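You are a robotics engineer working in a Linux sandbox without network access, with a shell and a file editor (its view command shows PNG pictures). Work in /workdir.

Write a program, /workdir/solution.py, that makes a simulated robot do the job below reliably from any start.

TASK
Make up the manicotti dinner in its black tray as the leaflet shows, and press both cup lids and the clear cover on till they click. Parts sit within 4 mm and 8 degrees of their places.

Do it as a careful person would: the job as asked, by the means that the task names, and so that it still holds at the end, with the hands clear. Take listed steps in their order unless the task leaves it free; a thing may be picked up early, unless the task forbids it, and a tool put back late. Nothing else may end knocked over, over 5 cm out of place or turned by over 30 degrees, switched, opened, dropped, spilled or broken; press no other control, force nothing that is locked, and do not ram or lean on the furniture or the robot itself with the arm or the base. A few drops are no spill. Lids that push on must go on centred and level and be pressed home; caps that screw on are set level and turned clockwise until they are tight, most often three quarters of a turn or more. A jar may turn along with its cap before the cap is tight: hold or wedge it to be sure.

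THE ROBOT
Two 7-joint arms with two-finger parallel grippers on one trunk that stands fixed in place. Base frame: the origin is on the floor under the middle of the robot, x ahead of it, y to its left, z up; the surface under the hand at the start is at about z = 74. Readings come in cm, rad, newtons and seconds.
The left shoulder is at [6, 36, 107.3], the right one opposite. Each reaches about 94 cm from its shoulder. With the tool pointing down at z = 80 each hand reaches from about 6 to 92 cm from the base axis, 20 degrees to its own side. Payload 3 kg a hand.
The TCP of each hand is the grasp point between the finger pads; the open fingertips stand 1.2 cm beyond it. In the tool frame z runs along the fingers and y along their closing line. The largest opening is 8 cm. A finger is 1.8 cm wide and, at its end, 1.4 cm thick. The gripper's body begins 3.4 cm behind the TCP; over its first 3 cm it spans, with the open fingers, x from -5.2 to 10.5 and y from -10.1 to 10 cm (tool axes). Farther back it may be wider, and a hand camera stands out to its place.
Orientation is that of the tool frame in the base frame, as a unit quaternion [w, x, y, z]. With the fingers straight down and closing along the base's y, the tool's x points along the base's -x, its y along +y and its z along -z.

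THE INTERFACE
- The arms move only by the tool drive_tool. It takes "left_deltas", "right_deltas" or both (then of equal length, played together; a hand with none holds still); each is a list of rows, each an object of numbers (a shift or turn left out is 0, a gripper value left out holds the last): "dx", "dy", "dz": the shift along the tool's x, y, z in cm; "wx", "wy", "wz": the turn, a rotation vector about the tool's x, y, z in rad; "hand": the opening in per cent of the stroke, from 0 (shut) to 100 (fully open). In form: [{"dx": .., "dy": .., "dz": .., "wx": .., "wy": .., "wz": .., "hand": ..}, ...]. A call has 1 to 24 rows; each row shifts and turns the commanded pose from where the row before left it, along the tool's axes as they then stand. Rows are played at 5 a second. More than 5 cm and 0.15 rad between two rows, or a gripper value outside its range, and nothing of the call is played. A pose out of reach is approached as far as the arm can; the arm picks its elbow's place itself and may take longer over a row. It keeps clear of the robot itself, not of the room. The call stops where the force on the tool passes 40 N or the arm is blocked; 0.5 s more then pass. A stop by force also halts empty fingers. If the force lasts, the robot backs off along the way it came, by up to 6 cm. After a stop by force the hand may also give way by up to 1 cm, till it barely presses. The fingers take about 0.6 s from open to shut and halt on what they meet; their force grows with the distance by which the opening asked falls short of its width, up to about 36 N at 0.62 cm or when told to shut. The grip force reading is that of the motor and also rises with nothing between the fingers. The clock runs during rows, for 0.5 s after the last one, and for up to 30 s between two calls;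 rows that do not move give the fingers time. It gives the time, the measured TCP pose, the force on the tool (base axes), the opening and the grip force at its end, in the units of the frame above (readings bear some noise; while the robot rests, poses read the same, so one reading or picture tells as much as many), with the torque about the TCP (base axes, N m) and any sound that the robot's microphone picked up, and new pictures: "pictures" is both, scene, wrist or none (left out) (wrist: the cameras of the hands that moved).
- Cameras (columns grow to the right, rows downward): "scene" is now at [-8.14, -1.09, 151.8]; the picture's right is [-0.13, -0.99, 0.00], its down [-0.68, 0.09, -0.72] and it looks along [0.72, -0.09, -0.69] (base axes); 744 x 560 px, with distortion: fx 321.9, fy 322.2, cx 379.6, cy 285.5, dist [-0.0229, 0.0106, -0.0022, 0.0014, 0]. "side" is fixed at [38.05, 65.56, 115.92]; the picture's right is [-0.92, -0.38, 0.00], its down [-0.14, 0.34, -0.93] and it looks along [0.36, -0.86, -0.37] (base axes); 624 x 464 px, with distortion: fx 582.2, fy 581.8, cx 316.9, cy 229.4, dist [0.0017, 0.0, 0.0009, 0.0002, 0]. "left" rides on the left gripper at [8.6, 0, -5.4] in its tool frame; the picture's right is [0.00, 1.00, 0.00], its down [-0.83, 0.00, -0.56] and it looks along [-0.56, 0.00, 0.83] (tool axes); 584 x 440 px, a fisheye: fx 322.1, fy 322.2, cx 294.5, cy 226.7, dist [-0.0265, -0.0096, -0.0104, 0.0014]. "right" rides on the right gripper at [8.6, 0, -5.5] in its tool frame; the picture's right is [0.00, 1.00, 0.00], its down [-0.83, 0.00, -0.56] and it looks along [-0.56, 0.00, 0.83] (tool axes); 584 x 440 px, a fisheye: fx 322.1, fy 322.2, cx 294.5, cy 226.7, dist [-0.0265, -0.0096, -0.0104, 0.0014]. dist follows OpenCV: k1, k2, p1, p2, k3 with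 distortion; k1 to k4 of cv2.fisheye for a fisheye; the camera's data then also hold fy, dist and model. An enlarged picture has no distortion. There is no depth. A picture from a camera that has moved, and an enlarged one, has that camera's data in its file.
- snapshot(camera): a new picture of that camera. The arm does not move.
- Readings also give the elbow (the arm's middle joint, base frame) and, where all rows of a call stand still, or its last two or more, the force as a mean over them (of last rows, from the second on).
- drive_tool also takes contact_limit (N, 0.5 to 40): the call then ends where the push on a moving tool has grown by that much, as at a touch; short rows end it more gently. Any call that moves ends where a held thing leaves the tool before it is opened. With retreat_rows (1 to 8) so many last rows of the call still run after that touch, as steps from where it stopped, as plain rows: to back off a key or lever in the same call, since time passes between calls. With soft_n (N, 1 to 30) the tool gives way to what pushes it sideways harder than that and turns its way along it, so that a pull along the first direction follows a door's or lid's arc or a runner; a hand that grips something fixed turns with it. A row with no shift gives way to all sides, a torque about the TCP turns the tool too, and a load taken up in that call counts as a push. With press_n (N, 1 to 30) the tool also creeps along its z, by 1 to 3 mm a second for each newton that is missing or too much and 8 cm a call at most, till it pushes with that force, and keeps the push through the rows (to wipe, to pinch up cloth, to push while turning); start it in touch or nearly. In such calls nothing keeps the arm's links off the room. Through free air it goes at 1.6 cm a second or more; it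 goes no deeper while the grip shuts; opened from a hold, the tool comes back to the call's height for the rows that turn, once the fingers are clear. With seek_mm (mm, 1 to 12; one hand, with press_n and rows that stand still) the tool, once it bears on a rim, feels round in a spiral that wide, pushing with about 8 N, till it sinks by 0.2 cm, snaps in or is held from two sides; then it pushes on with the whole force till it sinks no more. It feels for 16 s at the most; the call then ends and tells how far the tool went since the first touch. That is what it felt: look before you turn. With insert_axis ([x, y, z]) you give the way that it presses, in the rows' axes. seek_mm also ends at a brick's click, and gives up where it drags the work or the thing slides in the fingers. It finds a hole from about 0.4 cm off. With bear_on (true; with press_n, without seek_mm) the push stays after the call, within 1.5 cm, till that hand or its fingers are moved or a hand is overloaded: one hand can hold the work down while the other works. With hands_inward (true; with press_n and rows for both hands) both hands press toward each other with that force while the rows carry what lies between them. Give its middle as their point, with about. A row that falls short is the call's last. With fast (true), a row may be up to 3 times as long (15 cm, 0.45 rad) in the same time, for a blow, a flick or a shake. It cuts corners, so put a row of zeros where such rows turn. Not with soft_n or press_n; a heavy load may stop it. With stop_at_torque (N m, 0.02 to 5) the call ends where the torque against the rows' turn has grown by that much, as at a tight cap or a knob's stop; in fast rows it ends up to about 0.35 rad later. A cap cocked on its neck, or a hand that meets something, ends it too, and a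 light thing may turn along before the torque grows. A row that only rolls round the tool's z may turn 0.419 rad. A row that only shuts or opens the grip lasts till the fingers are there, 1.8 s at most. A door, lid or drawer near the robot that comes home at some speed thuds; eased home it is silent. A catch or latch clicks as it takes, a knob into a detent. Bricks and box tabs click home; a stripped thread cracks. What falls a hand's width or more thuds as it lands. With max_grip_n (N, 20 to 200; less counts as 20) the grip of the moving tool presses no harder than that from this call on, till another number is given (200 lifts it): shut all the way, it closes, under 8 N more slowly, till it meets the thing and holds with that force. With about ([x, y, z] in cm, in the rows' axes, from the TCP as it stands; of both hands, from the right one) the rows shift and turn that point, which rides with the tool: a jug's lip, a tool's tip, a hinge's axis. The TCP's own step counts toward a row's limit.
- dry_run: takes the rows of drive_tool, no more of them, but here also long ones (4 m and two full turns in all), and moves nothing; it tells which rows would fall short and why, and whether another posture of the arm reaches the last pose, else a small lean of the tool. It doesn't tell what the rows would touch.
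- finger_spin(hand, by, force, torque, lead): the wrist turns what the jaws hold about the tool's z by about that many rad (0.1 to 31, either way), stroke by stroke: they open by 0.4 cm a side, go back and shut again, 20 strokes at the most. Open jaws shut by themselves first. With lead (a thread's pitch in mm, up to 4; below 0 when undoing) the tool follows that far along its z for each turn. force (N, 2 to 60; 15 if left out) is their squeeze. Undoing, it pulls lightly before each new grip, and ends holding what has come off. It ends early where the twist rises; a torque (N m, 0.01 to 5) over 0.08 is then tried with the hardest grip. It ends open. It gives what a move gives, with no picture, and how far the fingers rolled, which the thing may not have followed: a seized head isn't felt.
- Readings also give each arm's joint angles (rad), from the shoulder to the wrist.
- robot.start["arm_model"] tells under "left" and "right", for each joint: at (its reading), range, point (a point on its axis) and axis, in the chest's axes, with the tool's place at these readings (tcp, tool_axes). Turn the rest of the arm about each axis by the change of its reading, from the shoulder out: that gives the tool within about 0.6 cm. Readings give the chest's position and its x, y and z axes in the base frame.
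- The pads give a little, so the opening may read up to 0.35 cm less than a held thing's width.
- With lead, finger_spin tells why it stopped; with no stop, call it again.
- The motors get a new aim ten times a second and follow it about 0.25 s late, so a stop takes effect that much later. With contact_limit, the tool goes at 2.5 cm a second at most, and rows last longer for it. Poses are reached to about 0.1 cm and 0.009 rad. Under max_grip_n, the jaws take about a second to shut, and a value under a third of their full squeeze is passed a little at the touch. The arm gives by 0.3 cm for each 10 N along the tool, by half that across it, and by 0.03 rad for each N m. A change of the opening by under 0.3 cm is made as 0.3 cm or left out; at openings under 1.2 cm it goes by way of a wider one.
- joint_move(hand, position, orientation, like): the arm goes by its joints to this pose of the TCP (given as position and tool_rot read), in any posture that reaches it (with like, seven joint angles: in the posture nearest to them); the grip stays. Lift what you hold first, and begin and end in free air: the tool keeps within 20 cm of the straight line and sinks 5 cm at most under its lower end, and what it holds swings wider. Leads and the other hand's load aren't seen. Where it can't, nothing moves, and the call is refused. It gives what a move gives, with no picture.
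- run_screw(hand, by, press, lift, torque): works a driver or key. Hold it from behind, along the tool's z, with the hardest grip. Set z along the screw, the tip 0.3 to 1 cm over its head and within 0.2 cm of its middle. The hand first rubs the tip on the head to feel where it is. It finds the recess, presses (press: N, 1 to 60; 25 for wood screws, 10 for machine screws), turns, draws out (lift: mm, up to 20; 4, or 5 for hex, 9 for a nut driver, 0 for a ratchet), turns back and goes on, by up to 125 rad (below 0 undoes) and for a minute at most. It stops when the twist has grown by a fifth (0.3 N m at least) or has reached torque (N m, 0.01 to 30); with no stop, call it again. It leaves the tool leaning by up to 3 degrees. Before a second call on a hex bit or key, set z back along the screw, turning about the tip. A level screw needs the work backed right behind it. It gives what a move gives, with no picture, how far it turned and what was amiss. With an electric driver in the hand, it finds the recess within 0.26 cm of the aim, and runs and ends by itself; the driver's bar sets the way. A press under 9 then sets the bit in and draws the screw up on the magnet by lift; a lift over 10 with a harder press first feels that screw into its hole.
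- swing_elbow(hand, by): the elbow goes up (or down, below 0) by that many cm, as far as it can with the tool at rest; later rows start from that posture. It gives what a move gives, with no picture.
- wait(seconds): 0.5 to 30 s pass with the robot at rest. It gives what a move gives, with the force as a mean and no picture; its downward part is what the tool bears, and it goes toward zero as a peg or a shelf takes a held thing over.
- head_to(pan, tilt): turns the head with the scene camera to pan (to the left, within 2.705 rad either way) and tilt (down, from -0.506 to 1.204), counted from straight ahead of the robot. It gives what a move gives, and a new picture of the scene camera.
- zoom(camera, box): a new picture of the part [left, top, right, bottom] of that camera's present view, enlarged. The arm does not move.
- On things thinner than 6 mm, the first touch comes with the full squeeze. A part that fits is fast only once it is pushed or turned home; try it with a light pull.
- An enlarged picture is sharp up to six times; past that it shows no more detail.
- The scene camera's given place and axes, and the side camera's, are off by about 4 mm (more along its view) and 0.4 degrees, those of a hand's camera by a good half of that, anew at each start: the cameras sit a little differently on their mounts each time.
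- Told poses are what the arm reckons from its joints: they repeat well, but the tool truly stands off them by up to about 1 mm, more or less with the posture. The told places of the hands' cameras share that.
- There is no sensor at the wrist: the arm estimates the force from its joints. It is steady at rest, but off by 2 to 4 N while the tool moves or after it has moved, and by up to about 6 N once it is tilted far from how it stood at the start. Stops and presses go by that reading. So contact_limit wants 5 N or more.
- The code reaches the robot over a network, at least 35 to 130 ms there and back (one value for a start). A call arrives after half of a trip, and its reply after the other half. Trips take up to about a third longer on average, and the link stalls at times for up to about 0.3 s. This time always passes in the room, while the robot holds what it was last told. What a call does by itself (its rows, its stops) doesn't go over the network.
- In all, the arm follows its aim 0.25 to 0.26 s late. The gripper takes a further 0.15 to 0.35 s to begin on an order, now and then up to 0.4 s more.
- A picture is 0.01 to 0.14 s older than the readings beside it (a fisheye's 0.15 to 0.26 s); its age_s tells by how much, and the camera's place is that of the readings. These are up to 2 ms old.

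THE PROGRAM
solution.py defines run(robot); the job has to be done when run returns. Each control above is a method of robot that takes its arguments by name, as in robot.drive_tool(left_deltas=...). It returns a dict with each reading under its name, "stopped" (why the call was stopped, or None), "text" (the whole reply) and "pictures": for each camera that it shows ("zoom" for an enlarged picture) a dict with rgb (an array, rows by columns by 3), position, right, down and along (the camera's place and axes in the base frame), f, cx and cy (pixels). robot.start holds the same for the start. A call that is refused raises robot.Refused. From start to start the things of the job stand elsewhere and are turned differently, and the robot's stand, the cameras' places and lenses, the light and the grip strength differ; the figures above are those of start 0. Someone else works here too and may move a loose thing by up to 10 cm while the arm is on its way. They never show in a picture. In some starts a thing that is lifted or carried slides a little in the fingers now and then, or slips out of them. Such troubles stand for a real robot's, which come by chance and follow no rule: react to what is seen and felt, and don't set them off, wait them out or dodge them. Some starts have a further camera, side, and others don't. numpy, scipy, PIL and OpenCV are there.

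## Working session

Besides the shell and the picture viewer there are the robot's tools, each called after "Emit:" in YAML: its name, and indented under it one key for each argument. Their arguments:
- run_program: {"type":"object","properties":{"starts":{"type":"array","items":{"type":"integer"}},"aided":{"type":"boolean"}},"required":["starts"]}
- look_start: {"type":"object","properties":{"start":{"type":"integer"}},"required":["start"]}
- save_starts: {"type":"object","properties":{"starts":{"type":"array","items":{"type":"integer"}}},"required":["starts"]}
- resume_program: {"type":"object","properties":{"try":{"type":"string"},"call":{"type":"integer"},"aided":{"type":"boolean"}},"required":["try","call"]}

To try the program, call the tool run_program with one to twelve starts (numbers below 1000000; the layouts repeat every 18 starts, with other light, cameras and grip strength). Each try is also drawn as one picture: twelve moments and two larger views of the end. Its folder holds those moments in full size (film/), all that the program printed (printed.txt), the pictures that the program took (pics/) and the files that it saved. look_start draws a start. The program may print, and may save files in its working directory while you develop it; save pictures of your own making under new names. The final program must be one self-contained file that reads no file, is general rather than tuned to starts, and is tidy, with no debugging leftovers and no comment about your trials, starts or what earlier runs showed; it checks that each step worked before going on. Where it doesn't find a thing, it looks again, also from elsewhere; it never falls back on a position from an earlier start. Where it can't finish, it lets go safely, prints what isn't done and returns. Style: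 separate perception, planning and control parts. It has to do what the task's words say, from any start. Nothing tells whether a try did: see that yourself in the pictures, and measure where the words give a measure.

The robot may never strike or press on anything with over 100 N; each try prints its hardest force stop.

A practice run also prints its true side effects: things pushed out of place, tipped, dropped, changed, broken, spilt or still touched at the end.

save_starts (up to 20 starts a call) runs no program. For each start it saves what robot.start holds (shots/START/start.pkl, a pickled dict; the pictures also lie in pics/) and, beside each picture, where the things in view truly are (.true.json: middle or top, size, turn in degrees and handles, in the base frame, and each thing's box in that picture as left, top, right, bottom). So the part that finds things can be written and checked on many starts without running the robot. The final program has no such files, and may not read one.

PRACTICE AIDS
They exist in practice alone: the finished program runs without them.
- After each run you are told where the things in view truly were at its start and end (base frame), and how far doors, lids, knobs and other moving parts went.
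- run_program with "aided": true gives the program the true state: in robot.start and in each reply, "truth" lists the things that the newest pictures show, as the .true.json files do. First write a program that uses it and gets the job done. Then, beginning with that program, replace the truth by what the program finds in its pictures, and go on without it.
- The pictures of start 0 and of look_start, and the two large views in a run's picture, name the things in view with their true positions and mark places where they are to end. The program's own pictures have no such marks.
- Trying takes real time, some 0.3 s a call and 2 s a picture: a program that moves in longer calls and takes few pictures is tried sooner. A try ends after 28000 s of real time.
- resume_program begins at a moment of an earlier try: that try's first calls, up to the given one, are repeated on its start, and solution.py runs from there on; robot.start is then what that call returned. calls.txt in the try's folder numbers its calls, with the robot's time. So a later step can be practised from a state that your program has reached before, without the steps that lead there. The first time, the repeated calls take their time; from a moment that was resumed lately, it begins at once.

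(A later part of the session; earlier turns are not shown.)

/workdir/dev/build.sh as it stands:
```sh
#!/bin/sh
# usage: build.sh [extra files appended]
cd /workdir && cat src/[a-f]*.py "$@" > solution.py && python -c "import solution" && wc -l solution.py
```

```bash
cd /workdir && cat src/f_control.py
```

```text
# ======================================================================================
# Control
# ======================================================================================

PARKED = {"left": pointing_down([60, 58, 98]), "right": pointing_down([60, -64, 100])}
LOOKOUTS = {"left": [pointing_down([72, y, TABLE_Z + 22]) for y in (24, 2)],
            "right": [pointing_down([72, y, TABLE_Z + 22]) for y in (-20, -44)]}
MOST_ROWS, ROW_TURN = 24, 7.0
TOUCH_N, DRAG_N = 5, 5
LEAST_GRIP_N, LOST_GRIP_N = 3.0, 0.6
PRESS_N = (14, 22, 30)
HOVER = 2.2
MOVES_PER_SEAT, MOST_SEARCHES = 14, 4


class Mishap(Exception):
    """A step went wrong in a way that a fresh look may put right."""


class OutOfSight(Mishap):
    """A part isn't where it was thought to be."""


class Unfinished(Exception):
    """The job can't be brought to its end."""


class Arm:
    """One arm with its gripper and its camera."""

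    def __init__(self, robot, side):
        self.robot, self.side, self.reply = robot, side, robot.start
        self.aim = self.pose
        self.mount = np.zeros(6)
        self.hold = None            # the opening at which it holds a part
        self.clicked = False

    @property
    def pose(self):
        w, x, y, z = self.reply[f"{self.side}_tool_rot"]
        return Pose(self.reply[f"{self.side}_position"], Rotation.from_quat([x, y, z, w]).as_matrix())

    @property
    def opening(self):
        return self.reply[f"{self.side}_grip_width"]

    @property
    def grip_force(self):
        return self.reply[f"{self.side}_grasp_force"]

    def drive(self, rows, end, **options):
        """Play rows that lead to the pose end. Tells if they ran through."""
        self.reply = self.robot.drive_tool(**{f"{self.side}_deltas": rows}, **options)
        self.clicked |= "snap" in self.reply["text"]
        distance, angle = end.gap(self.pose)
        lost_track = self.reply["stopped"] or "press_n" in options or distance > 0.3 or angle > 1.5
        self.aim = end.toward(self.pose, 1.0 if lost_track else 0.3)
        if self.hold is not None and (self.opening < self.hold - 0.5 or self.grip_force < LOST_GRIP_N):
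            self.hold = None
            raise Mishap("the part slipped out of the fingers")
        return not self.reply["stopped"]

    def follow(self, poses, step, **options):
        """Go through the poses in rows of at most step. Tells if the arm got there unstopped."""
        stops = [self.aim]
        for goal in poses:
            start, (distance, angle) = stops[-1], stops[-1].gap(goal)
            count = int(np.ceil(max(distance / step, angle / ROW_TURN) - 0.002))
            stops += [start.toward(goal, (i + 1) / count) for i in range(count)]
        for first in range(0, len(stops) - 1, MOST_ROWS):
            batch = stops[first:first + MOST_ROWS + 1]
            changes = [a.inverse() @ b for a, b in zip(batch, batch[1:])]
            rows = [dict(zip(("dx", "dy", "dz", "wx", "wy", "wz"),
                             map(float, [*change.p, *Rotation.from_matrix(change.R).as_rotvec()])))
                    for change in changes]
            if not self.drive(rows, batch[-1], **options):
                return False
        return True

    def go(self, *poses, step=4.0):
        if not self.follow(poses, step):
            raise Mishap(f"the {self.side} arm was stopped on its way")

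    def feel_toward(self, goal):
        """Creep to the goal, or till the tool touches something."""
        self.follow([goal], 0.3, contact_limit=TOUCH_N)

    def open_to(self, opening):
        self.hold = None
        if abs(opening - self.opening) > 0.1:
            self.drive([{"hand": float(100 * min(opening / FULL_OPENING, 1))}, {}], self.aim)

    def close_on(self, form):
        self.clicked = False
        self.drive([{"hand": 100 * form.shut_to / FULL_OPENING}, {}, {}], self.aim, max_grip_n=form.squeeze)
        if self.grip_force < LEAST_GRIP_N or abs(self.opening - form.width) > 0.55:
            self.open_to(max(self.opening, form.width) + 0.45)
            raise Mishap("the fingers missed the part")
        self.hold = self.opening

    def press(self, force, **options):
        self.drive([{}] * 8, self.aim, press_n=force, **options)

    def look(self):
        self.reply = self.robot.wait(seconds=0.5)
        picture = self.robot.snapshot(camera=self.side)["pictures"][self.side]
        return View(picture, self.pose, self.opening).mounted(self.mount)


class Head:
    """The scene camera."""

    def __init__(self, robot):
        self.robot, self.mount = robot, np.zeros(6)

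    def overview(self):
        x, y, z = WORK_MIDDLE - self.robot.start["pictures"]["scene"]["position"]
        reply = self.robot.head_to(pan=float(np.arctan2(y, x)), tilt=float(np.arctan2(-z, np.hypot(x, y))))
        return View(reply["pictures"]["scene"]).mounted(self.mount)

    def close_ups(self, overview):
        """Enlarged views of the left, middle and right of the table, each with the middle of what it shows."""
        looks = []
        for y in (30, -1, -32):
            middle = WORK_MIDDLE + y * Y
            pixel, half = overview.project(middle + Z), 0.27 * overview.focal * np.array([1, 0.75])
            reply = self.robot.zoom(camera="scene", box=[int(v) for v in (*(pixel - half), *(pixel + half))])
            looks.append((View(reply["pictures"]["zoom"]).mounted(self.mount), middle[:2], (24, 18)))
        return looks


class Cook:
    """Does the job step by step and checks each step."""

    def __init__(self, robot):
        self.world, self.head = World(), Head(robot)
        self.arms = {side: Arm(robot, side) for side in SIDES}

    def make_dinner(self):
        """Keep working on the first empty seat of the leaflet till there is none."""
        self.set_up()
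        tries, upset, sought = dict.fromkeys(self.world.seats, 0), False, 0
        while empty := [seat for seat in self.world.seats if seat.part is None]:
            seat = empty[0]
            tries[seat] += 1
            if tries[seat] > MOVES_PER_SEAT or sought > MOST_SEARCHES:
                raise Unfinished(f"no {seat.kind.name} could be set in the {seat.name}")
            try:
                if upset:
                    self.let_go()
                    self.survey(thorough=sought > 1)
                if not seat.clicks or self.inspect():
                    self.advance(seat)
                upset, sought = False, 0
            except Mishap as mishap:
                print(f"{seat.kind.name} for the {seat.name}: {mishap}")
                upset, sought = True, sought + 1 if isinstance(mishap, OutOfSight) else 0

    # ---- moving about ----

    def travel(self, arm, goal):
        """Take an empty hand to the goal, over everything on the table."""
        if np.linalg.norm((goal.p - arm.aim.p)[:2]) < 1 and goal.gap(arm.aim)[1] < 5:
            return arm.go(goal)
        relief = Relief(self.world.obstacles())
        poses = route(arm.side, arm.aim, goal, hand_points(FULL_OPENING), relief, 2.5)
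        arm.go(*[at_least(pose, TABLE_Z + 10) for pose in poses[:-1]], goal)

    def park(self, *sides):
        for arm in (self.arms[side] for side in sides):
            if arm.aim.gap(PARKED[arm.side])[0] > 1:
                self.travel(arm, PARKED[arm.side])
                arm.open_to(FULL_OPENING)

    def take_arm(self, side):
        self.park(*(other for other in SIDES if other != side))
        return self.arms[side]

    def hover(self, arm, pose):
        """Take an open hand to that pose, or as much higher as the things around ask for."""
        relief = Relief(self.world.obstacles())
        self.travel(arm, at_least(pose, relief.safe_height(pose, hand_points(FULL_OPENING)) + 0.8))
        arm.open_to(FULL_OPENING)

    def look_from(self, arm, pose):
        self.hover(arm, pose)
        return arm.look()

    def let_go(self):
        """Set down whatever a hand still holds, and lift the hands off the work."""
        for arm in self.arms.values():
            if arm.hold is not None:
                opening, arm.hold = arm.hold + 0.6, None
                arm.feel_toward(arm.aim.shifted((TABLE_Z + 1.4 - arm.aim.p[2]) * Z))
                arm.open_to(opening)
            arm.follow([at_least(arm.aim, TABLE_Z + 10)], 1.5)

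    # ---- getting to know the table ----

    def hand_looks(self):
        for side, poses in LOOKOUTS.items():
            for pose in poses:
                yield self.look_from(self.take_arm(side), pose), pose.p[:2], (20, 15)

    def set_up(self):
        """Find the tray, set the cameras right by it, and find all else."""
        world = self.world
        self.park(*SIDES)
        overview = self.head.overview()
        close_ups = [look[0] for look in self.head.close_ups(overview)]
        if not (world.find_tray(overview, close_ups)
                or any(world.find_tray(view, [view]) for view, *_ in self.hand_looks())):
            raise Unfinished("the tray is nowhere to be seen")
        for side in SIDES:
            self.set_camera_right(self.take_arm(side))
        self.head.mount = calibrate_head(close_ups, world.tray)
        self.survey()

    def set_camera_right(self, arm):
        """Find the error of the mount of the arm's camera, and with it the tray's exact pose."""
        world = self.world
        for height in (12, 15, 18):
            views = [self.look_from(arm, lookout(arm.side, world.tray.p + height * Z, turned))
                     for turned in (-55, 55, 0)]
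            tray, mount, quality = calibrate_hand(views, world.tray)
            if quality > 0.7:
                world.tray, world.tray_home, arm.mount = tray, tray, mount
                return
        raise Unfinished(f"the {arm.side} hand's camera can't make out the tray")

    def survey(self, thorough=False):
        """Find the loose parts from the head, and also from the hands if need be."""
        self.park(*SIDES)
        overview = self.head.overview()
        looks = self.head.close_ups(overview)
        self.world.find_board(overview)
        self.world.find_loose_parts(looks)
        if thorough or len(self.world.parts) < len(self.world.seats):
            self.world.find_loose_parts(looks + list(self.hand_looks()))

    def inspect(self):
        """Check from above that the parts are still in their seats, unless a loose one hides them. Tells if so."""
        world = self.world
        if any(world.over_tray(part.pose.apply(part.form.body)).any() for kind in KINDS for part in world.loose(kind)):
            return True
        arm = self.take_arm("right")
        filled_seats = [seat for seat in world.seats if seat.part is not None]
        doubtful = [seat for seat in filled_seats if not any(other.under is seat for other in filled_seats)]
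        for yaw in (0, -60, 60):
            if doubtful:
                view = self.look_from(arm, pointing_down(world.tray.p + 13 * Z, world.tray.yaw + yaw))
                world.see_tray(view)
                doubtful = [seat for seat in doubtful if not world.confirm(view, seat)]
        for seat in doubtful:
            seat.part = None
        if doubtful:
            self.survey()
        return not doubtful

    # ---- one seat ----

    def plan(self, part, seat):
        return plan_move(self.world, part, seat, {side: arm.aim for side, arm in self.arms.items()})

    def advance(self, seat):
        """Bring a part to the seat, or to a stopover on its way there."""
        world = self.world
        parts = world.loose(seat.kind)
        if not parts:
            raise OutOfSight("none is in sight")
        parts = [part for part in parts if world.over_tray(part.pose.p)] or parts
        moves = [move for move in (self.plan(part, seat) for part in parts if world.lies_flat(part)) if move]
        first = min(moves, key=lambda move: move.cost + 0.1 * move.pick.tool.gap(move.place.tool)[0], default=None)
        move = first and self.close_in(first, seat)
        if move is None and seat.part is None:
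            move = self.look_all_round(first.part if first else parts[0], seat)
        if move is not None:
            arm = self.arms[move.side]
            held = self.pick(arm, move)
            self.carry(arm, move, held)
            self.place(arm, move, held)
            self.check(arm, move, seat)

    def found_seated(self, part, seat):
        """Whether the part lies in the seat already; if so, it counts as seated from now on."""
        if not seat.clicks and self.world.is_in(part, seat):
            seat.part = part
        return seat.part is part

    def close_in(self, move, seat):
        """Measure the part from ever nearer till it lies still. Gives the move, if all is plain and there is one."""
        world, part, height, within = self.world, move.part, 7.0, FAR_OFF
        for _ in range(6):
            before, looked = part.pose, move
            view = self.look_from(self.take_arm(move.side), move.pick.tool.shifted(height * Z))
            if world.see_part(view, part, within) < part.form.sure_fit or not world.lies_flat(part):
                break
            world.see_neighbours(view, part)
            move = None if self.found_seated(part, seat) else self.plan(part, seat)
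            if move is None:
                break
            shift, turned = looked.pick.tool.gap(move.pick.tool)
            still = np.linalg.norm(part.pose.p - before.p) < 0.35
            if height < 5 and still and move.side == looked.side and turned < 20:
                return move
            height, within = (3.5, NEARBY) if shift < 4 and move.side == looked.side else (7.0, FAR_OFF)
        return None

    def look_all_round(self, part, seat):
        """Measure a part that lies awkwardly from three sides. Gives the move, or draws the part into the open."""
        arm = self.take_arm(min(SIDES, key=lambda side: np.linalg.norm(part.pose.p - SHOULDER[side])))
        point = part.pose.p + (part.form.heights[0] + 6) * Z
        views = [self.look_from(arm, lookout(arm.side, point, turned)) for turned in (-65, 65, 0)]
        if not self.world.study(views, part):
            raise OutOfSight("it isn't where it was")
        self.world.see_neighbours(views[-1], part)
        if self.found_seated(part, seat):
            return None
        move = self.plan(part, seat)
        if move is None:
            self.drag(part)
        else:
            self.hover(self.take_arm(move.side), move.pick.tool.shifted(-4 * move.pick.tool.R[:, 2]))
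        return move

    def drag(self, part):
        """Draw a part that no hand can take to where one can."""
        drag = plan_drag(self.world, part)
        if drag is None:
            raise Mishap("no hand can take it")
        arm = self.take_arm(drag.side)
        self.travel(arm, drag.tool.shifted(2 * Z))
        arm.open_to(0)
        arm.feel_toward(drag.tool.shifted(-0.6 * Z))
        arm.follow([arm.aim.shifted(drag.by)], 0.4, press_n=DRAG_N)
        arm.go(arm.aim.shifted(3 * Z), step=1.0)
        part.pose = part.pose.shifted(drag.by)

    def pick(self, arm, move):
        """Take the part. Gives its pose in the tool's frame."""
        tool, form = move.pick.tool, move.part.form
        above = tool.shifted(tool.R[:, 2] * (arm.aim.p[2] - tool.p[2]) / tool.R[2, 2])
        arm.go(above)
        arm.open_to(form.width + min(move.pick.room, 1.8))
        for _ in range(2):
            arm.feel_toward(tool)
            if (tool.p - arm.pose.p) @ tool.R[:, 2] < 0.3:
                arm.close_on(form)
                return tool.inverse() @ move.part.pose
        arm.go(above, step=1.0)
        raise Mishap("the fingers came down on something")

    def carry(self, arm, move, held):
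        """Bring the held part over its seat."""
        body = held.apply(move.part.form.body)
        margin = 1.0 + 0.08 * np.linalg.norm(body, axis=1).max()
        relief = Relief(self.world.obstacles(without=move.part))
        arm.go(*route(arm.side, arm.aim, move.place.tool.shifted(HOVER * Z),
                      np.vstack([body, hand_points(arm.hold)]), relief, margin), step=1.5)

    def line_up(self, arm, move, held):
        """Measure the held part and the tray in one picture. Gives the tool's pose that seats the part."""
        part = move.part
        for _ in range(3):
            view = arm.look()
            seen, quality = measure_held(view, part.kind, arm.pose, held)
            held = seen if quality > 0.35 else held
            part.pose = arm.pose @ held
            if part.kind is not COVER:
                self.world.see_tray(view, part)
            goal = setting_pose(part.form, move.place.tool, held, self.world.seat_pose(move.seat))
            shift, turned = arm.pose.gap(goal.shifted(HOVER * Z))
            arm.go(goal.shifted(HOVER * Z), step=1.0)
            if shift < 0.5 and turned < 1.5:
                break
        return goal

    def place(self, arm, move, held):
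        """Lower the part into its seat, press it home if it has to click, and let it go."""
        seat, form = move.seat, move.part.form
        goal = self.line_up(arm, move, held)
        for offset in (0 * X, 0.2 * X, -0.2 * X, 0.2 * Y, -0.2 * Y):
            aim = goal.shifted(self.world.tray.R @ offset)
            if offset.any():
                arm.go(arm.aim.shifted(0.6 * Z), aim.shifted(1.5 * Z), step=0.6)
            arm.feel_toward(aim.shifted(-0.25 * Z))
            if arm.pose.p[2] - goal.p[2] < 0.45:
                break
        for force in PRESS_N:
            if seat.clicks and not arm.clicked:
                arm.press(force)
        if seat.clicks and not arm.clicked:
            arm.press(PRESS_N[-1], seek_mm=3)
        arm.open_to(form.width + np.clip(move.place.room, 0.45, 0.9))
        arm.go(arm.aim.shifted(-3 * arm.aim.R[:, 2]), step=1.0)
        move.part.pose = self.world.seat_pose(seat)

    def check(self, arm, move, seat):
        """See where the part lies now; it counts as seated if that is right and it clicked where it must."""
        world, part = self.world, move.part
        view = self.look_from(arm, move.place.tool.shifted(5 * Z))
        if part.kind is not COVER:
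            world.see_tray(view)
        seen = world.see_part(view, part, NEARBY)
        if move.seat is seat and (arm.clicked if seat.clicks else seen and world.is_in(part, seat)):
            seat.part = part


def run(robot):
    cook = Cook(robot)
    try:
        cook.make_dinner()
    except (Mishap, Unfinished, robot.Refused) as trouble:
        print(f"Giving up: {trouble}.")
    try:
        cook.let_go()
        cook.park(*SIDES)
    except (Mishap, robot.Refused) as trouble:
        print(f"The hands couldn't be parked: {trouble}.")
    missing = [f"{seat.kind.name} ({seat.name})" for seat in cook.world.seats if seat.part is None]
    print("Not done: " + ", ".join(missing) if missing else "The dinner is made up; lids and cover clicked home.")
```

View /workdir/runs/031_start49/film.png

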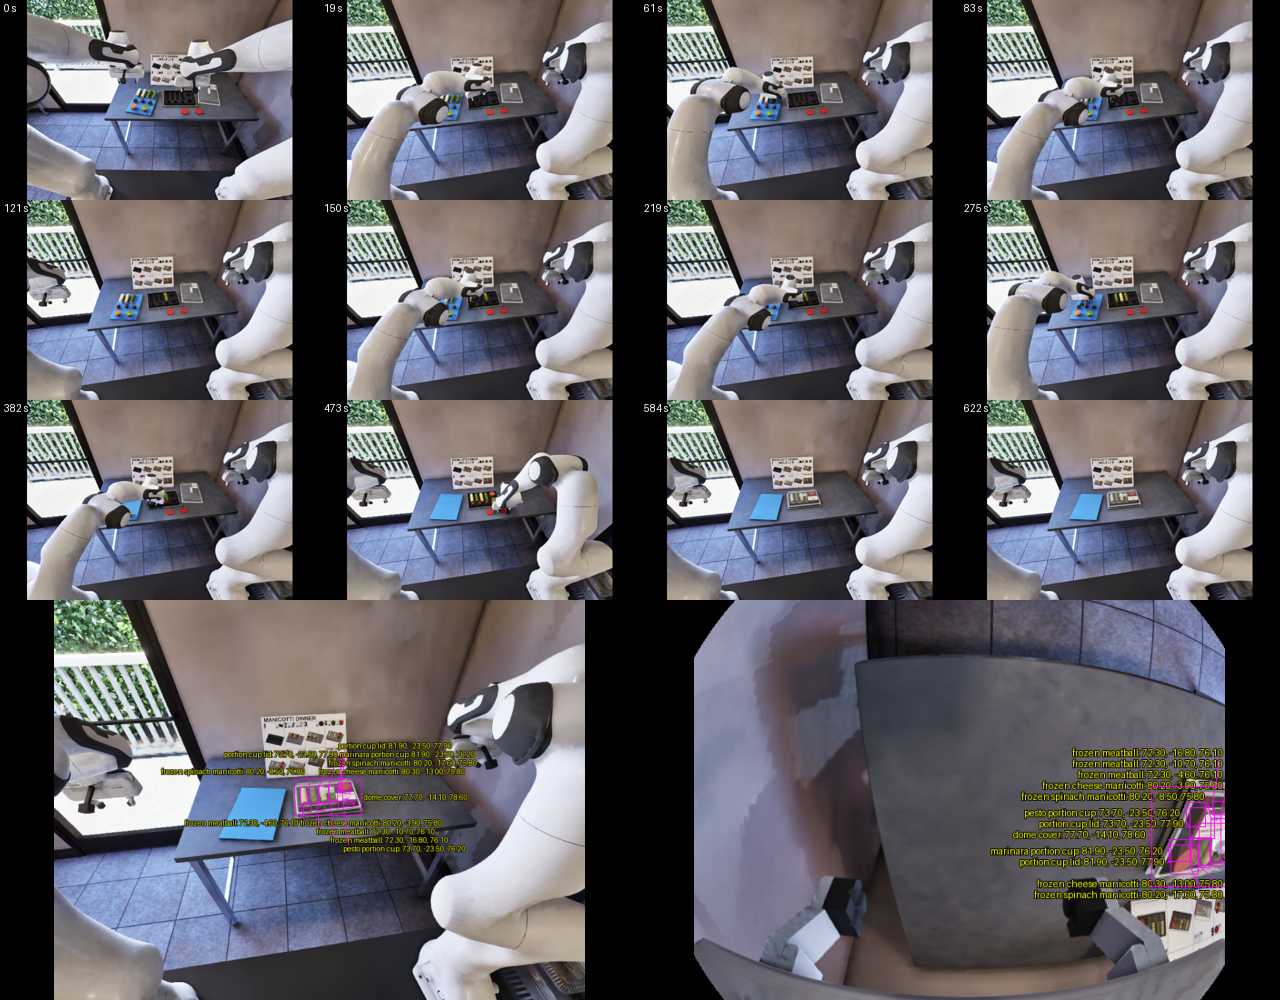

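```bash
cd /workdir && cp solution.py /tmp/solution_031.py && ls runs/031_start49 runs/031_start49/film && cat runs/031_start49/printed.txt && tail -70 runs/031_start49/calls.txt | cut -c1-220; cat dev/hooks.py dev/drops.py dev/mkresume.py
```

```text
runs/031_start49:
calls.txt
film
film.png
pics
printed.txt
solution.py

runs/031_start49/film:
00_0s.png
01_19s.png
02_61s.png
03_83s.png
04_121s.png
05_150s.png
06_219s.png
07_275s.png
08_382s.png
09_473s.png
10_584s.png
11_622s.png
clear cover for the tray's rim: the part slipped out of the fingers
clear cover for the tray's rim: the part slipped out of the fingers
The dinner is made up; lids and cover clicked home.
352 525.2 s drive_tool
353 526.8 s drive_tool
354 527.8 s wait
355 527.9 s snapshot
356 529.6 s drive_tool
357 530.7 s wait
358 530.8 s snapshot
359 533.2 s drive_tool
360 534.2 s wait
361 534.2 s snapshot
362 535.8 s drive_tool
363 536.9 s wait
364 536.9 s snapshot
365 537.9 s drive_tool
366 539.4 s drive_tool
367 542.4 s drive_tool
368 544.1 s drive_tool
369 545.2 s drive_tool
370 546.0 s drive_tool
371 548.5 s drive_tool
372 550.0 s drive_tool
373 551.1 s head_to
374 551.1 s zoom
375 551.2 s zoom
376 551.2 s zoom
377 557.5 s drive_tool
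378 558.5 s wait
379 558.6 s snapshot
380 561.0 s drive_tool
381 562.0 s wait
382 562.0 s snapshot
383 563.6 s drive_tool
384 564.6 s wait
385 564.7 s snapshot
386 565.6 s drive_tool
387 567.0 s drive_tool
388 569.9 s drive_tool
389 571.6 s drive_tool
390 577.0 s drive_tool
391 578.2 s drive_tool
392 581.5 s drive_tool
393 583.1 s drive_tool
394 584.1 s head_to
395 584.2 s zoom
396 584.2 s zoom
397 584.3 s zoom
398 590.8 s drive_tool
399 591.8 s wait
400 591.8 s snapshot
401 593.4 s drive_tool
402 594.4 s wait
403 594.5 s snapshot
404 595.5 s drive_tool
405 597.5 s drive_tool
406 600.5 s drive_tool
407 602.0 s drive_tool
408 603.8 s drive_tool
409 604.8 s wait
410 604.8 s snapshot
411 605.7 s drive_tool
412 608.4 s drive_tool
413 610.5 s drive_tool
414 612.7 s drive_tool
415 614.2 s drive_tool
416 615.4 s drive_tool
417 616.1 s drive_tool
418 617.7 s drive_tool
419 618.7 s wait
420 618.7 s snapshot
421 622.3 s drive_tool


# ---- development hooks ----
import pickle, time, builtins, traceback
np.set_printoptions(precision=2, suppress=True, linewidth=200)
KN={'frozen cheese manicotti':CHEESE,'frozen spinach manicotti':SPINACH,'frozen meatball':MEATBALL,'marinara portion cup':MARINARA,'pesto portion cup':PESTO,'portion cup lid':LID,'dome cover':COVER}
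DEV=dict(truth=[],log=[],n=0,t=0,tag='',cook=None)
def note(*a):
    with open('out.txt','a') as f: f.write('[%d %.0fs] '%(DEV['n'],DEV['t'])+' '.join(map(str,a))+'\n')
def print(*a): builtins.print(*a); note('PRINT',*a)
def tpose(t): return Pose(np.subtract(t['centre'],[0,0,2.6*('cover' in t['name'])]),turn(Z,t['yaw']+(90 if 'manicotti' in t['name'] else 0)))
def err(kind,pose):
    c=[t for t in DEV['truth'] if KN.get(t['name']) is kind]
    if not c: return ''
    t=min(c,key=lambda t:np.linalg.norm(tpose(t).p-pose.p)); P=tpose(t); e=pose.p-P.p
    return 'ERR %s yaw %.1f tilt %.1f/%s %s'%(e,(pose.yaw-P.yaw+90)%180-90 if kind.form in(ROLL,DOME) else 0,tilt_of(kind.form,pose),t['tilt'] if kind.form is not BALL else 0,'BIG' if np.linalg.norm(e)>0.35 else '')
class Spy:
    def __init__(s,robot): s.r=robot; s.start=robot.start; s.Refused=robot.Refused
    def __getattr__(s,name):
        def call(**kw):
            r=getattr(s.r,name)(**kw); DEV['n']+=1; DEV['t']=r.get('time_s',DEV['t'])
            if r.get('pictures') and 'truth' in r: DEV['truth']=r['truth']
            extra=[l for l in r['text'].split('\n') if not l.startswith(('time_s','left_','right_','left joints','right joints','chest','head','stopped in row')) and 'stops so far' not in l]
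            if name in('drive_tool','wait') and (r['stopped'] or extra):
                h='left' if 'left_deltas' in kw else 'right'
                note('  ',name,{k:v for k,v in kw.items() if 'deltas' not in k},r[h+'_position'],r[h+'_wrist_force'],(r['stopped'] or '')[:90],[e[:140] for e in extra])
            return r
        return call
def keep(view,**k):
    c=DEV['cook']; w=c.world
    DEV['log'].append(dict(tag=DEV['tag'],n=DEV['n'],pic=view.picture,truth=DEV['truth'],tray=w.tray and (w.tray.p,w.tray.R),home=w.tray and (w.tray_home.p,w.tray_home.R),board=w.board and (w.board.p,w.board.R),
        parts=[(p.kind.name,p.pose.p,p.pose.R,next((i for i,s in enumerate(w.seats) if s.part is p),None)) for p in w.parts],calls=[],**k))
def wrap(owner,name,after=None,before=None):
    f=getattr(owner,name) if owner else globals()[name]
    def g(*a,**k):
        b=before(*a,**k) if before else None
        r=f(*a,**k)
        if after: after(r,b,*a,**k)
        return r
    setattr(owner,name,g) if owner else globals().__setitem__(name,g)
def tagger(t):
    def b(*a,**k): DEV['tag']=t
    return b
wrap(None,'plan_drag',lambda r,b,w,p:note('DRAG',p.kind.name,p.pose.p,r and (r.side,r.tool.p,r.by)))
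for n in ('look_all_round','set_up','survey','inspect','close_in','line_up','check'): wrap(Cook,n,before=tagger(n))
wrap(Arm,'look',lambda v,b,arm:keep(v,hand=arm.side,tool=(arm.pose.p,arm.pose.R),opening=arm.opening,mount=arm.mount))
wrap(Head,'overview',lambda v,b,h:keep(v,hand=None,mount=h.mount))
wrap(Head,'close_ups',lambda L,b,h,o:[keep(l[0],hand=None,mount=h.mount,region=l[1:]) for l in L])
wrap(None,'calibrate',lambda r,b,*a:note('calibrate',r[0].p,'%.2f'%r[0].yaw,r[1][:3],np.degrees(r[1][3:]),'q%.2f'%r[2]))
wrap(World,'find_loose_parts',lambda r,b,w,l:[note('  loose',p.kind.name,p.pose.p,err(p.kind,p.pose)) for p in w.parts if p in w.loose(p.kind)])
def _sp(r,b,w,v,part,within):
    DEV['log'][-1]['calls'].append(('see_part',w.parts.index(part),within,(b.p,b.R),r,(part.pose.p,part.pose.R)))
    e=err(part.kind,part.pose)
    if within or 'BIG' in e or not r: note('  see',DEV['tag'],len(DEV['log'])-1,part.kind.name,within,'%.2f'%r,part.pose.p,'%.0f'%part.pose.yaw,'moved',part.pose.p-b.p,e)
wrap(World,'see_part',_sp,lambda w,v,part,within:part.pose)
def _st(r,b,w,views,part):
    DEV['log'][-1]['calls'].append(('study',w.parts.index(part),len(views),(b.p,b.R),r,(part.pose.p,part.pose.R)))
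    note('  STUDY',len(DEV['log'])-1,part.kind.name,'q%.2f'%r,part.pose.p,'axis',part.pose.R[:,2],'moved',part.pose.p-b.p,err(part.kind,part.pose))
wrap(World,'study',_st,lambda w,v,part:part.pose)
wrap(World,'see_tray',lambda r,b,w,*a:note('  tray',r,w.tray.p-w.tray_home.p,'%.2f'%(w.tray.yaw-w.tray_home.yaw)))
def _mh(r,b,v,kind,tool,ex):
    DEV['log'][-1]['calls'].append(('held',kind.name,(ex.p,ex.R),(r[0].p,r[0].R),r[1]))
    note('  held',len(DEV['log'])-1,r[0].p-ex.p,'%.1f'%r[0].gap(ex)[1],'q%.2f'%r[1],err(kind,tool@r[0]))
wrap(None,'measure_held',_mh)
def _desc(g,side): T=Pose(R=g.tool.R@DOWN); return '%s yaw %.0f pitch %.0f room %.2f reach %.1f'%(g.tool.p,T.yaw,np.degrees(np.arcsin(T.R[2,0])),g.room,spare_reach(side,g.tool))
wrap(Cook,'pick',lambda r,b,c,arm,m:note('  gripped',arm.opening,arm.reply[arm.side+'_grasp_force'],arm.pose.p-m.pick.tool.p),lambda c,arm,m:note('MOVE',m.part.kind.name,m.side,'->',m.seat.name,'cost %.1f'%m.cost,'|',_desc(m.pick,m.side),'|',_desc(m.place,m.side)))
wrap(Cook,'line_up',lambda g,b,*a:DEV.__setitem__('goal',g))
wrap(Arm,'feel_toward',lambda r,b,arm,g:note('  felt',arm.pose.p-g.p,'%.2f'%arm.pose.gap(g)[1],arm.reply[arm.side+'_wrist_force']))
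wrap(Cook,'check',lambda r,b,c,arm,m,seat:note('  checked',seat.part is not None,'off',m.part.pose.p-c.world.seat_pose(m.seat).p,'click',arm.clicked))
wrap(Cook,'__init__',lambda r,b,c,robot:DEV.__setitem__('cook',c))
_run=run
def run(robot):
    t0=time.process_time()
    try: _run(Spy(robot))
    except Exception: note(traceback.format_exc()); builtins.print(traceback.format_exc()[-600:])
    note('cpu %.0f'%(time.process_time()-t0)); pickle.dump(DEV['log'],open('log.pkl','wb'))
# ---- practice: let parts fall on purpose ----
DROP=dict(armed=False,rng=None,done={})
def _arm_drop(c,arm,move,held):
    if DROP['rng'] is None: DROP['rng']=np.random.default_rng(int(arm.robot.start['pictures']['scene']['rgb'].sum())+SEED)
    k=id(move.seat) if False else move.part.kind.name
    if DROP['done'].get(k,0)<move.part.kind.count and DROP['rng'].random()<ODDS.get(k,0):
        DROP['done'][k]=DROP['done'].get(k,0)+1; DROP['armed']=True
wrap(Cook,'carry',before=_arm_drop)
_drive=Arm.drive
def _dropping(arm,rows,end,**o):
    if DROP['armed']:
        DROP['armed']=False
        k=int(DROP['rng'].integers(min(2,len(rows)-1),min(len(rows),16)))
        rows=[dict(r) for r in rows[:k+3]]; rows[k]['hand']=100*min(arm.opening+0.7,8)/8; rows+=[{}]*(len(rows)<24)
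        note('DROP at row',k)
    return _drive(arm,rows,end,**o)
Arm.drive=_dropping
SEED=2
ODDS={"cheese manicotti":0.4,"spinach manicotti":0.4,"meatball":0.3,"marinara cup":0.7,"pesto cup":0.7,"cup lid":0.5,"clear cover":0.6}
"""usage: mkresume.py try:call ... ; writes dev/resume.py"""
import sys,pickle,numpy as np
S={}
for a in sys.argv[1:]:
    t,c=a.split(':'); c=int(c); L=pickle.load(open(f'/workdir/runs/{t}/log.pkl','rb'))
    lines=open(f'/workdir/runs/{t}/calls.txt').read().split('\n'); time=float([l for l in lines if l.split()[:1]==[str(c)]][0].split()[1])
    e=min((e for e in L if e['n']>=c),key=lambda e:e['n'],default=L[-1])
    m={h:[x for x in L if x['hand']==h and x['n']<=e['n']][-1]['mount'].tolist() for h in ('left','right',None)}
    for h in ('left','right'):
        later=[x for x in L if x['hand']==h and x['tag']!='set_up']
        if later: m[h]=later[-1]['mount'].tolist()
    S[time]=dict(m=m,tray=[x.tolist() for x in e['tray']],home=[x.tolist() for x in e['home']],seated=[s for *_,s in e['parts'] if s is not None])
open('/workdir/dev/resume.py','w').write(f'''
STATES={S!r}
def _resumed(c):
    DEV['tag']='resumed'
    now=c.head.robot.start['time_s']; s=STATES[min(STATES,key=lambda t:abs(t-now))]; w=c.world
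    w.tray,w.tray_home=Pose(*s['tray']),Pose(*s['home']); c.head.mount=np.array(s['m'][None])
    for h in SIDES: c.arms[h].mount=np.array(s['m'][h])
    for i in s['seated']: w.seats[i].part=Part(w.seats[i].kind,w.seat_pose(w.seats[i])); w.parts.append(w.seats[i].part)
    c.survey()
Cook.set_up=_resumed
''')
```

```bash
cd /workdir && dev/build.sh dev/hooks.py dev/drops.py
```

```text
1815 solution.py
```

Emit:
run_program:
  starts: [41,44]
  aided: true

```text
start 41: the program ran to its end; ended at 883 s after 574 calls; force stops 0; side effects: none; picture: runs/032_start41/film.png
truly, at the start (base frame, cm): frozen cheese manicotti middle [84.8, 27.8, 76.6], turned -79.0 degrees; frozen spinach manicotti middle [86.2, 17.5, 76.6], turned -86.0 degrees; frozen cheese manicotti middle [85.5, 22.7, 76.6], turned -80.0 degrees; frozen spinach manicotti middle [87.0, 12.4, 76.6], turned -84.0 degrees; frozen meatball middle [73.7, 25.2, 76.9], turned -82.0 degrees; frozen meatball middle [75.3, 18.6, 76.9], turned -32.0 degrees; frozen meatball middle [75.7, 11.8, 76.9], turned 18.0 degrees; marinara portion cup middle [65.8, 22.1, 77.0], turned -82.0 degrees; pesto portion cup middle [67.2, 12.6, 77.0], turned -82.0 degrees; portion cup lid middle [59.5, -7.6, 74.5], turned -93.0 degrees; portion cup lid middle [61.6, -27.2, 74.5], turned -119.0 degrees; dome cover middle [77.4, -46.2, 76.6], turned 3.0 degrees; dinner tray middle [77.6, -14.0, 75.3], turned -90.0 degrees; prep board middle [78.2, 19.0, 74.6], turned -82.0 degrees
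truly, at the end (base frame, cm): frozen cheese manicotti middle [80.3, -13.0, 75.8], turned -90.0 degrees; frozen spinach manicotti middle [80.4, -8.4, 75.8], turned -89.0 degrees; frozen cheese manicotti middle [80.3, -3.8, 75.8], turned -90.0 degrees; frozen spinach manicotti middle [80.2, -17.5, 75.8], turned -90.0 degrees; frozen meatball middle [72.3, -4.6, 76.1], turned 167.0 degrees; frozen meatball middle [72.3, -10.7, 76.2], turned -48.0 degrees; frozen meatball middle [72.3, -16.8, 76.1], turned 18.0 degrees; marinara portion cup middle [81.9, -23.5, 76.2], turned -112.0 degrees; pesto portion cup middle [73.7, -23.5, 76.2], turned -65.0 degrees; portion cup lid middle [73.7, -23.5, 77.9], turned -79.0 degrees; portion cup lid middle [81.9, -23.5, 77.9], turned -103.0 degrees; dome cover middle [77.7, -14.1, 78.6], turned -90.0 degrees
spinach manicotti for the slot 4: the part slipped out of the fingers
spinach manicotti for the slot 2: the part slipped out of the fingers
meatball for the round pocket 1: the part slipped out of the fingers
meatball for the round pocket 1: the part slipped out of the fingers
meatball for the round pocket 1: the part slipped out of the fingers
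pesto cup for the front cup pocket: the part slipped out of the fingers
cup lid for the top of the marinara cup: the part slipped out of the fingers
cup lid for the top of the marinara cup: the part slipped out of the fingers
clear cover for the tray's rim: the part slipped out of the fingers
The dinner is made up; lids and cover clicked home.

start 44: the program ran to its end; ended at 884 s after 579 calls; force stops 0; side effects: none; picture: runs/032_start44/film.png
truly, at the start (base frame, cm): frozen cheese manicotti middle [82.0, 26.4, 76.6], turned -89.0 degrees; frozen spinach manicotti middle [81.7, 16.0, 76.6], turned -96.0 degrees; frozen cheese manicotti middle [81.8, 21.2, 76.6], turned -90.0 degrees; frozen spinach manicotti middle [81.5, 10.8, 76.6], turned -94.0 degrees; frozen meatball middle [70.7, 25.7, 76.9], turned -92.0 degrees; frozen meatball middle [71.1, 18.9, 76.9], turned -42.0 degrees; frozen meatball middle [70.3, 12.1, 76.9], turned 8.0 degrees; marinara portion cup middle [62.3, 23.9, 77.0], turned -92.0 degrees; pesto portion cup middle [62.0, 14.3, 77.0], turned -92.0 degrees; portion cup lid middle [61.8, -14.4, 74.5], turned -97.0 degrees; portion cup lid middle [60.8, -25.0, 74.5], turned -97.0 degrees; dome cover middle [81.8, -45.7, 76.6], turned 13.0 degrees; dinner tray middle [77.6, -14.0, 75.3], turned -90.0 degrees; prep board middle [74.0, 18.8, 74.6], turned -92.0 degrees
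truly, at the end (base frame, cm): frozen cheese manicotti middle [80.3, -12.9, 75.8], turned -90.0 degrees; frozen spinach manicotti middle [80.4, -8.3, 75.8], turned -89.0 degrees; frozen cheese manicotti middle [80.2, -3.7, 75.8], turned -90.0 degrees; frozen spinach manicotti middle [80.2, -17.6, 75.8], turned -90.0 degrees; frozen meatball middle [72.3, -4.4, 76.1], turned 47.0 degrees; frozen meatball middle [72.3, -10.5, 76.1], turned -58.0 degrees; frozen meatball middle [72.3, -16.6, 76.1], turned 9.0 degrees; marinara portion cup middle [81.8, -23.3, 76.2], turned -85.0 degrees; pesto portion cup middle [73.7, -23.4, 76.2], turned -92.0 degrees; portion cup lid middle [73.7, -23.4, 77.9], turned -82.0 degrees; portion cup lid middle [81.8, -23.3, 77.9], turned -82.0 degrees; dome cover middle [77.7, -13.9, 78.6], turned -90.0 degrees
spinach manicotti for the slot 4: the part slipped out of the fingers
spinach manicotti for the slot 4: the fingers came down on something
spinach manicotti for the slot 4: the fingers came down on something
cheese manicotti for the slot 3: the part slipped out of the fingers
cheese manicotti for the slot 3: the part slipped out of the fingers
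meatball for the round pocket 2: the part slipped out of the fingers
meatball for the round pocket 1: the part slipped out of the fingers
pesto cup for the front cup pocket: the part slipped out of the fingers
pesto cup for the front cup pocket: it isn't where it was
marinara cup for the back cup pocket: the part slipped out of the fingers
clear cover for the tray's rim: the part slipped out of the fingers
The dinner is made up; lids and cover clicked home.
```

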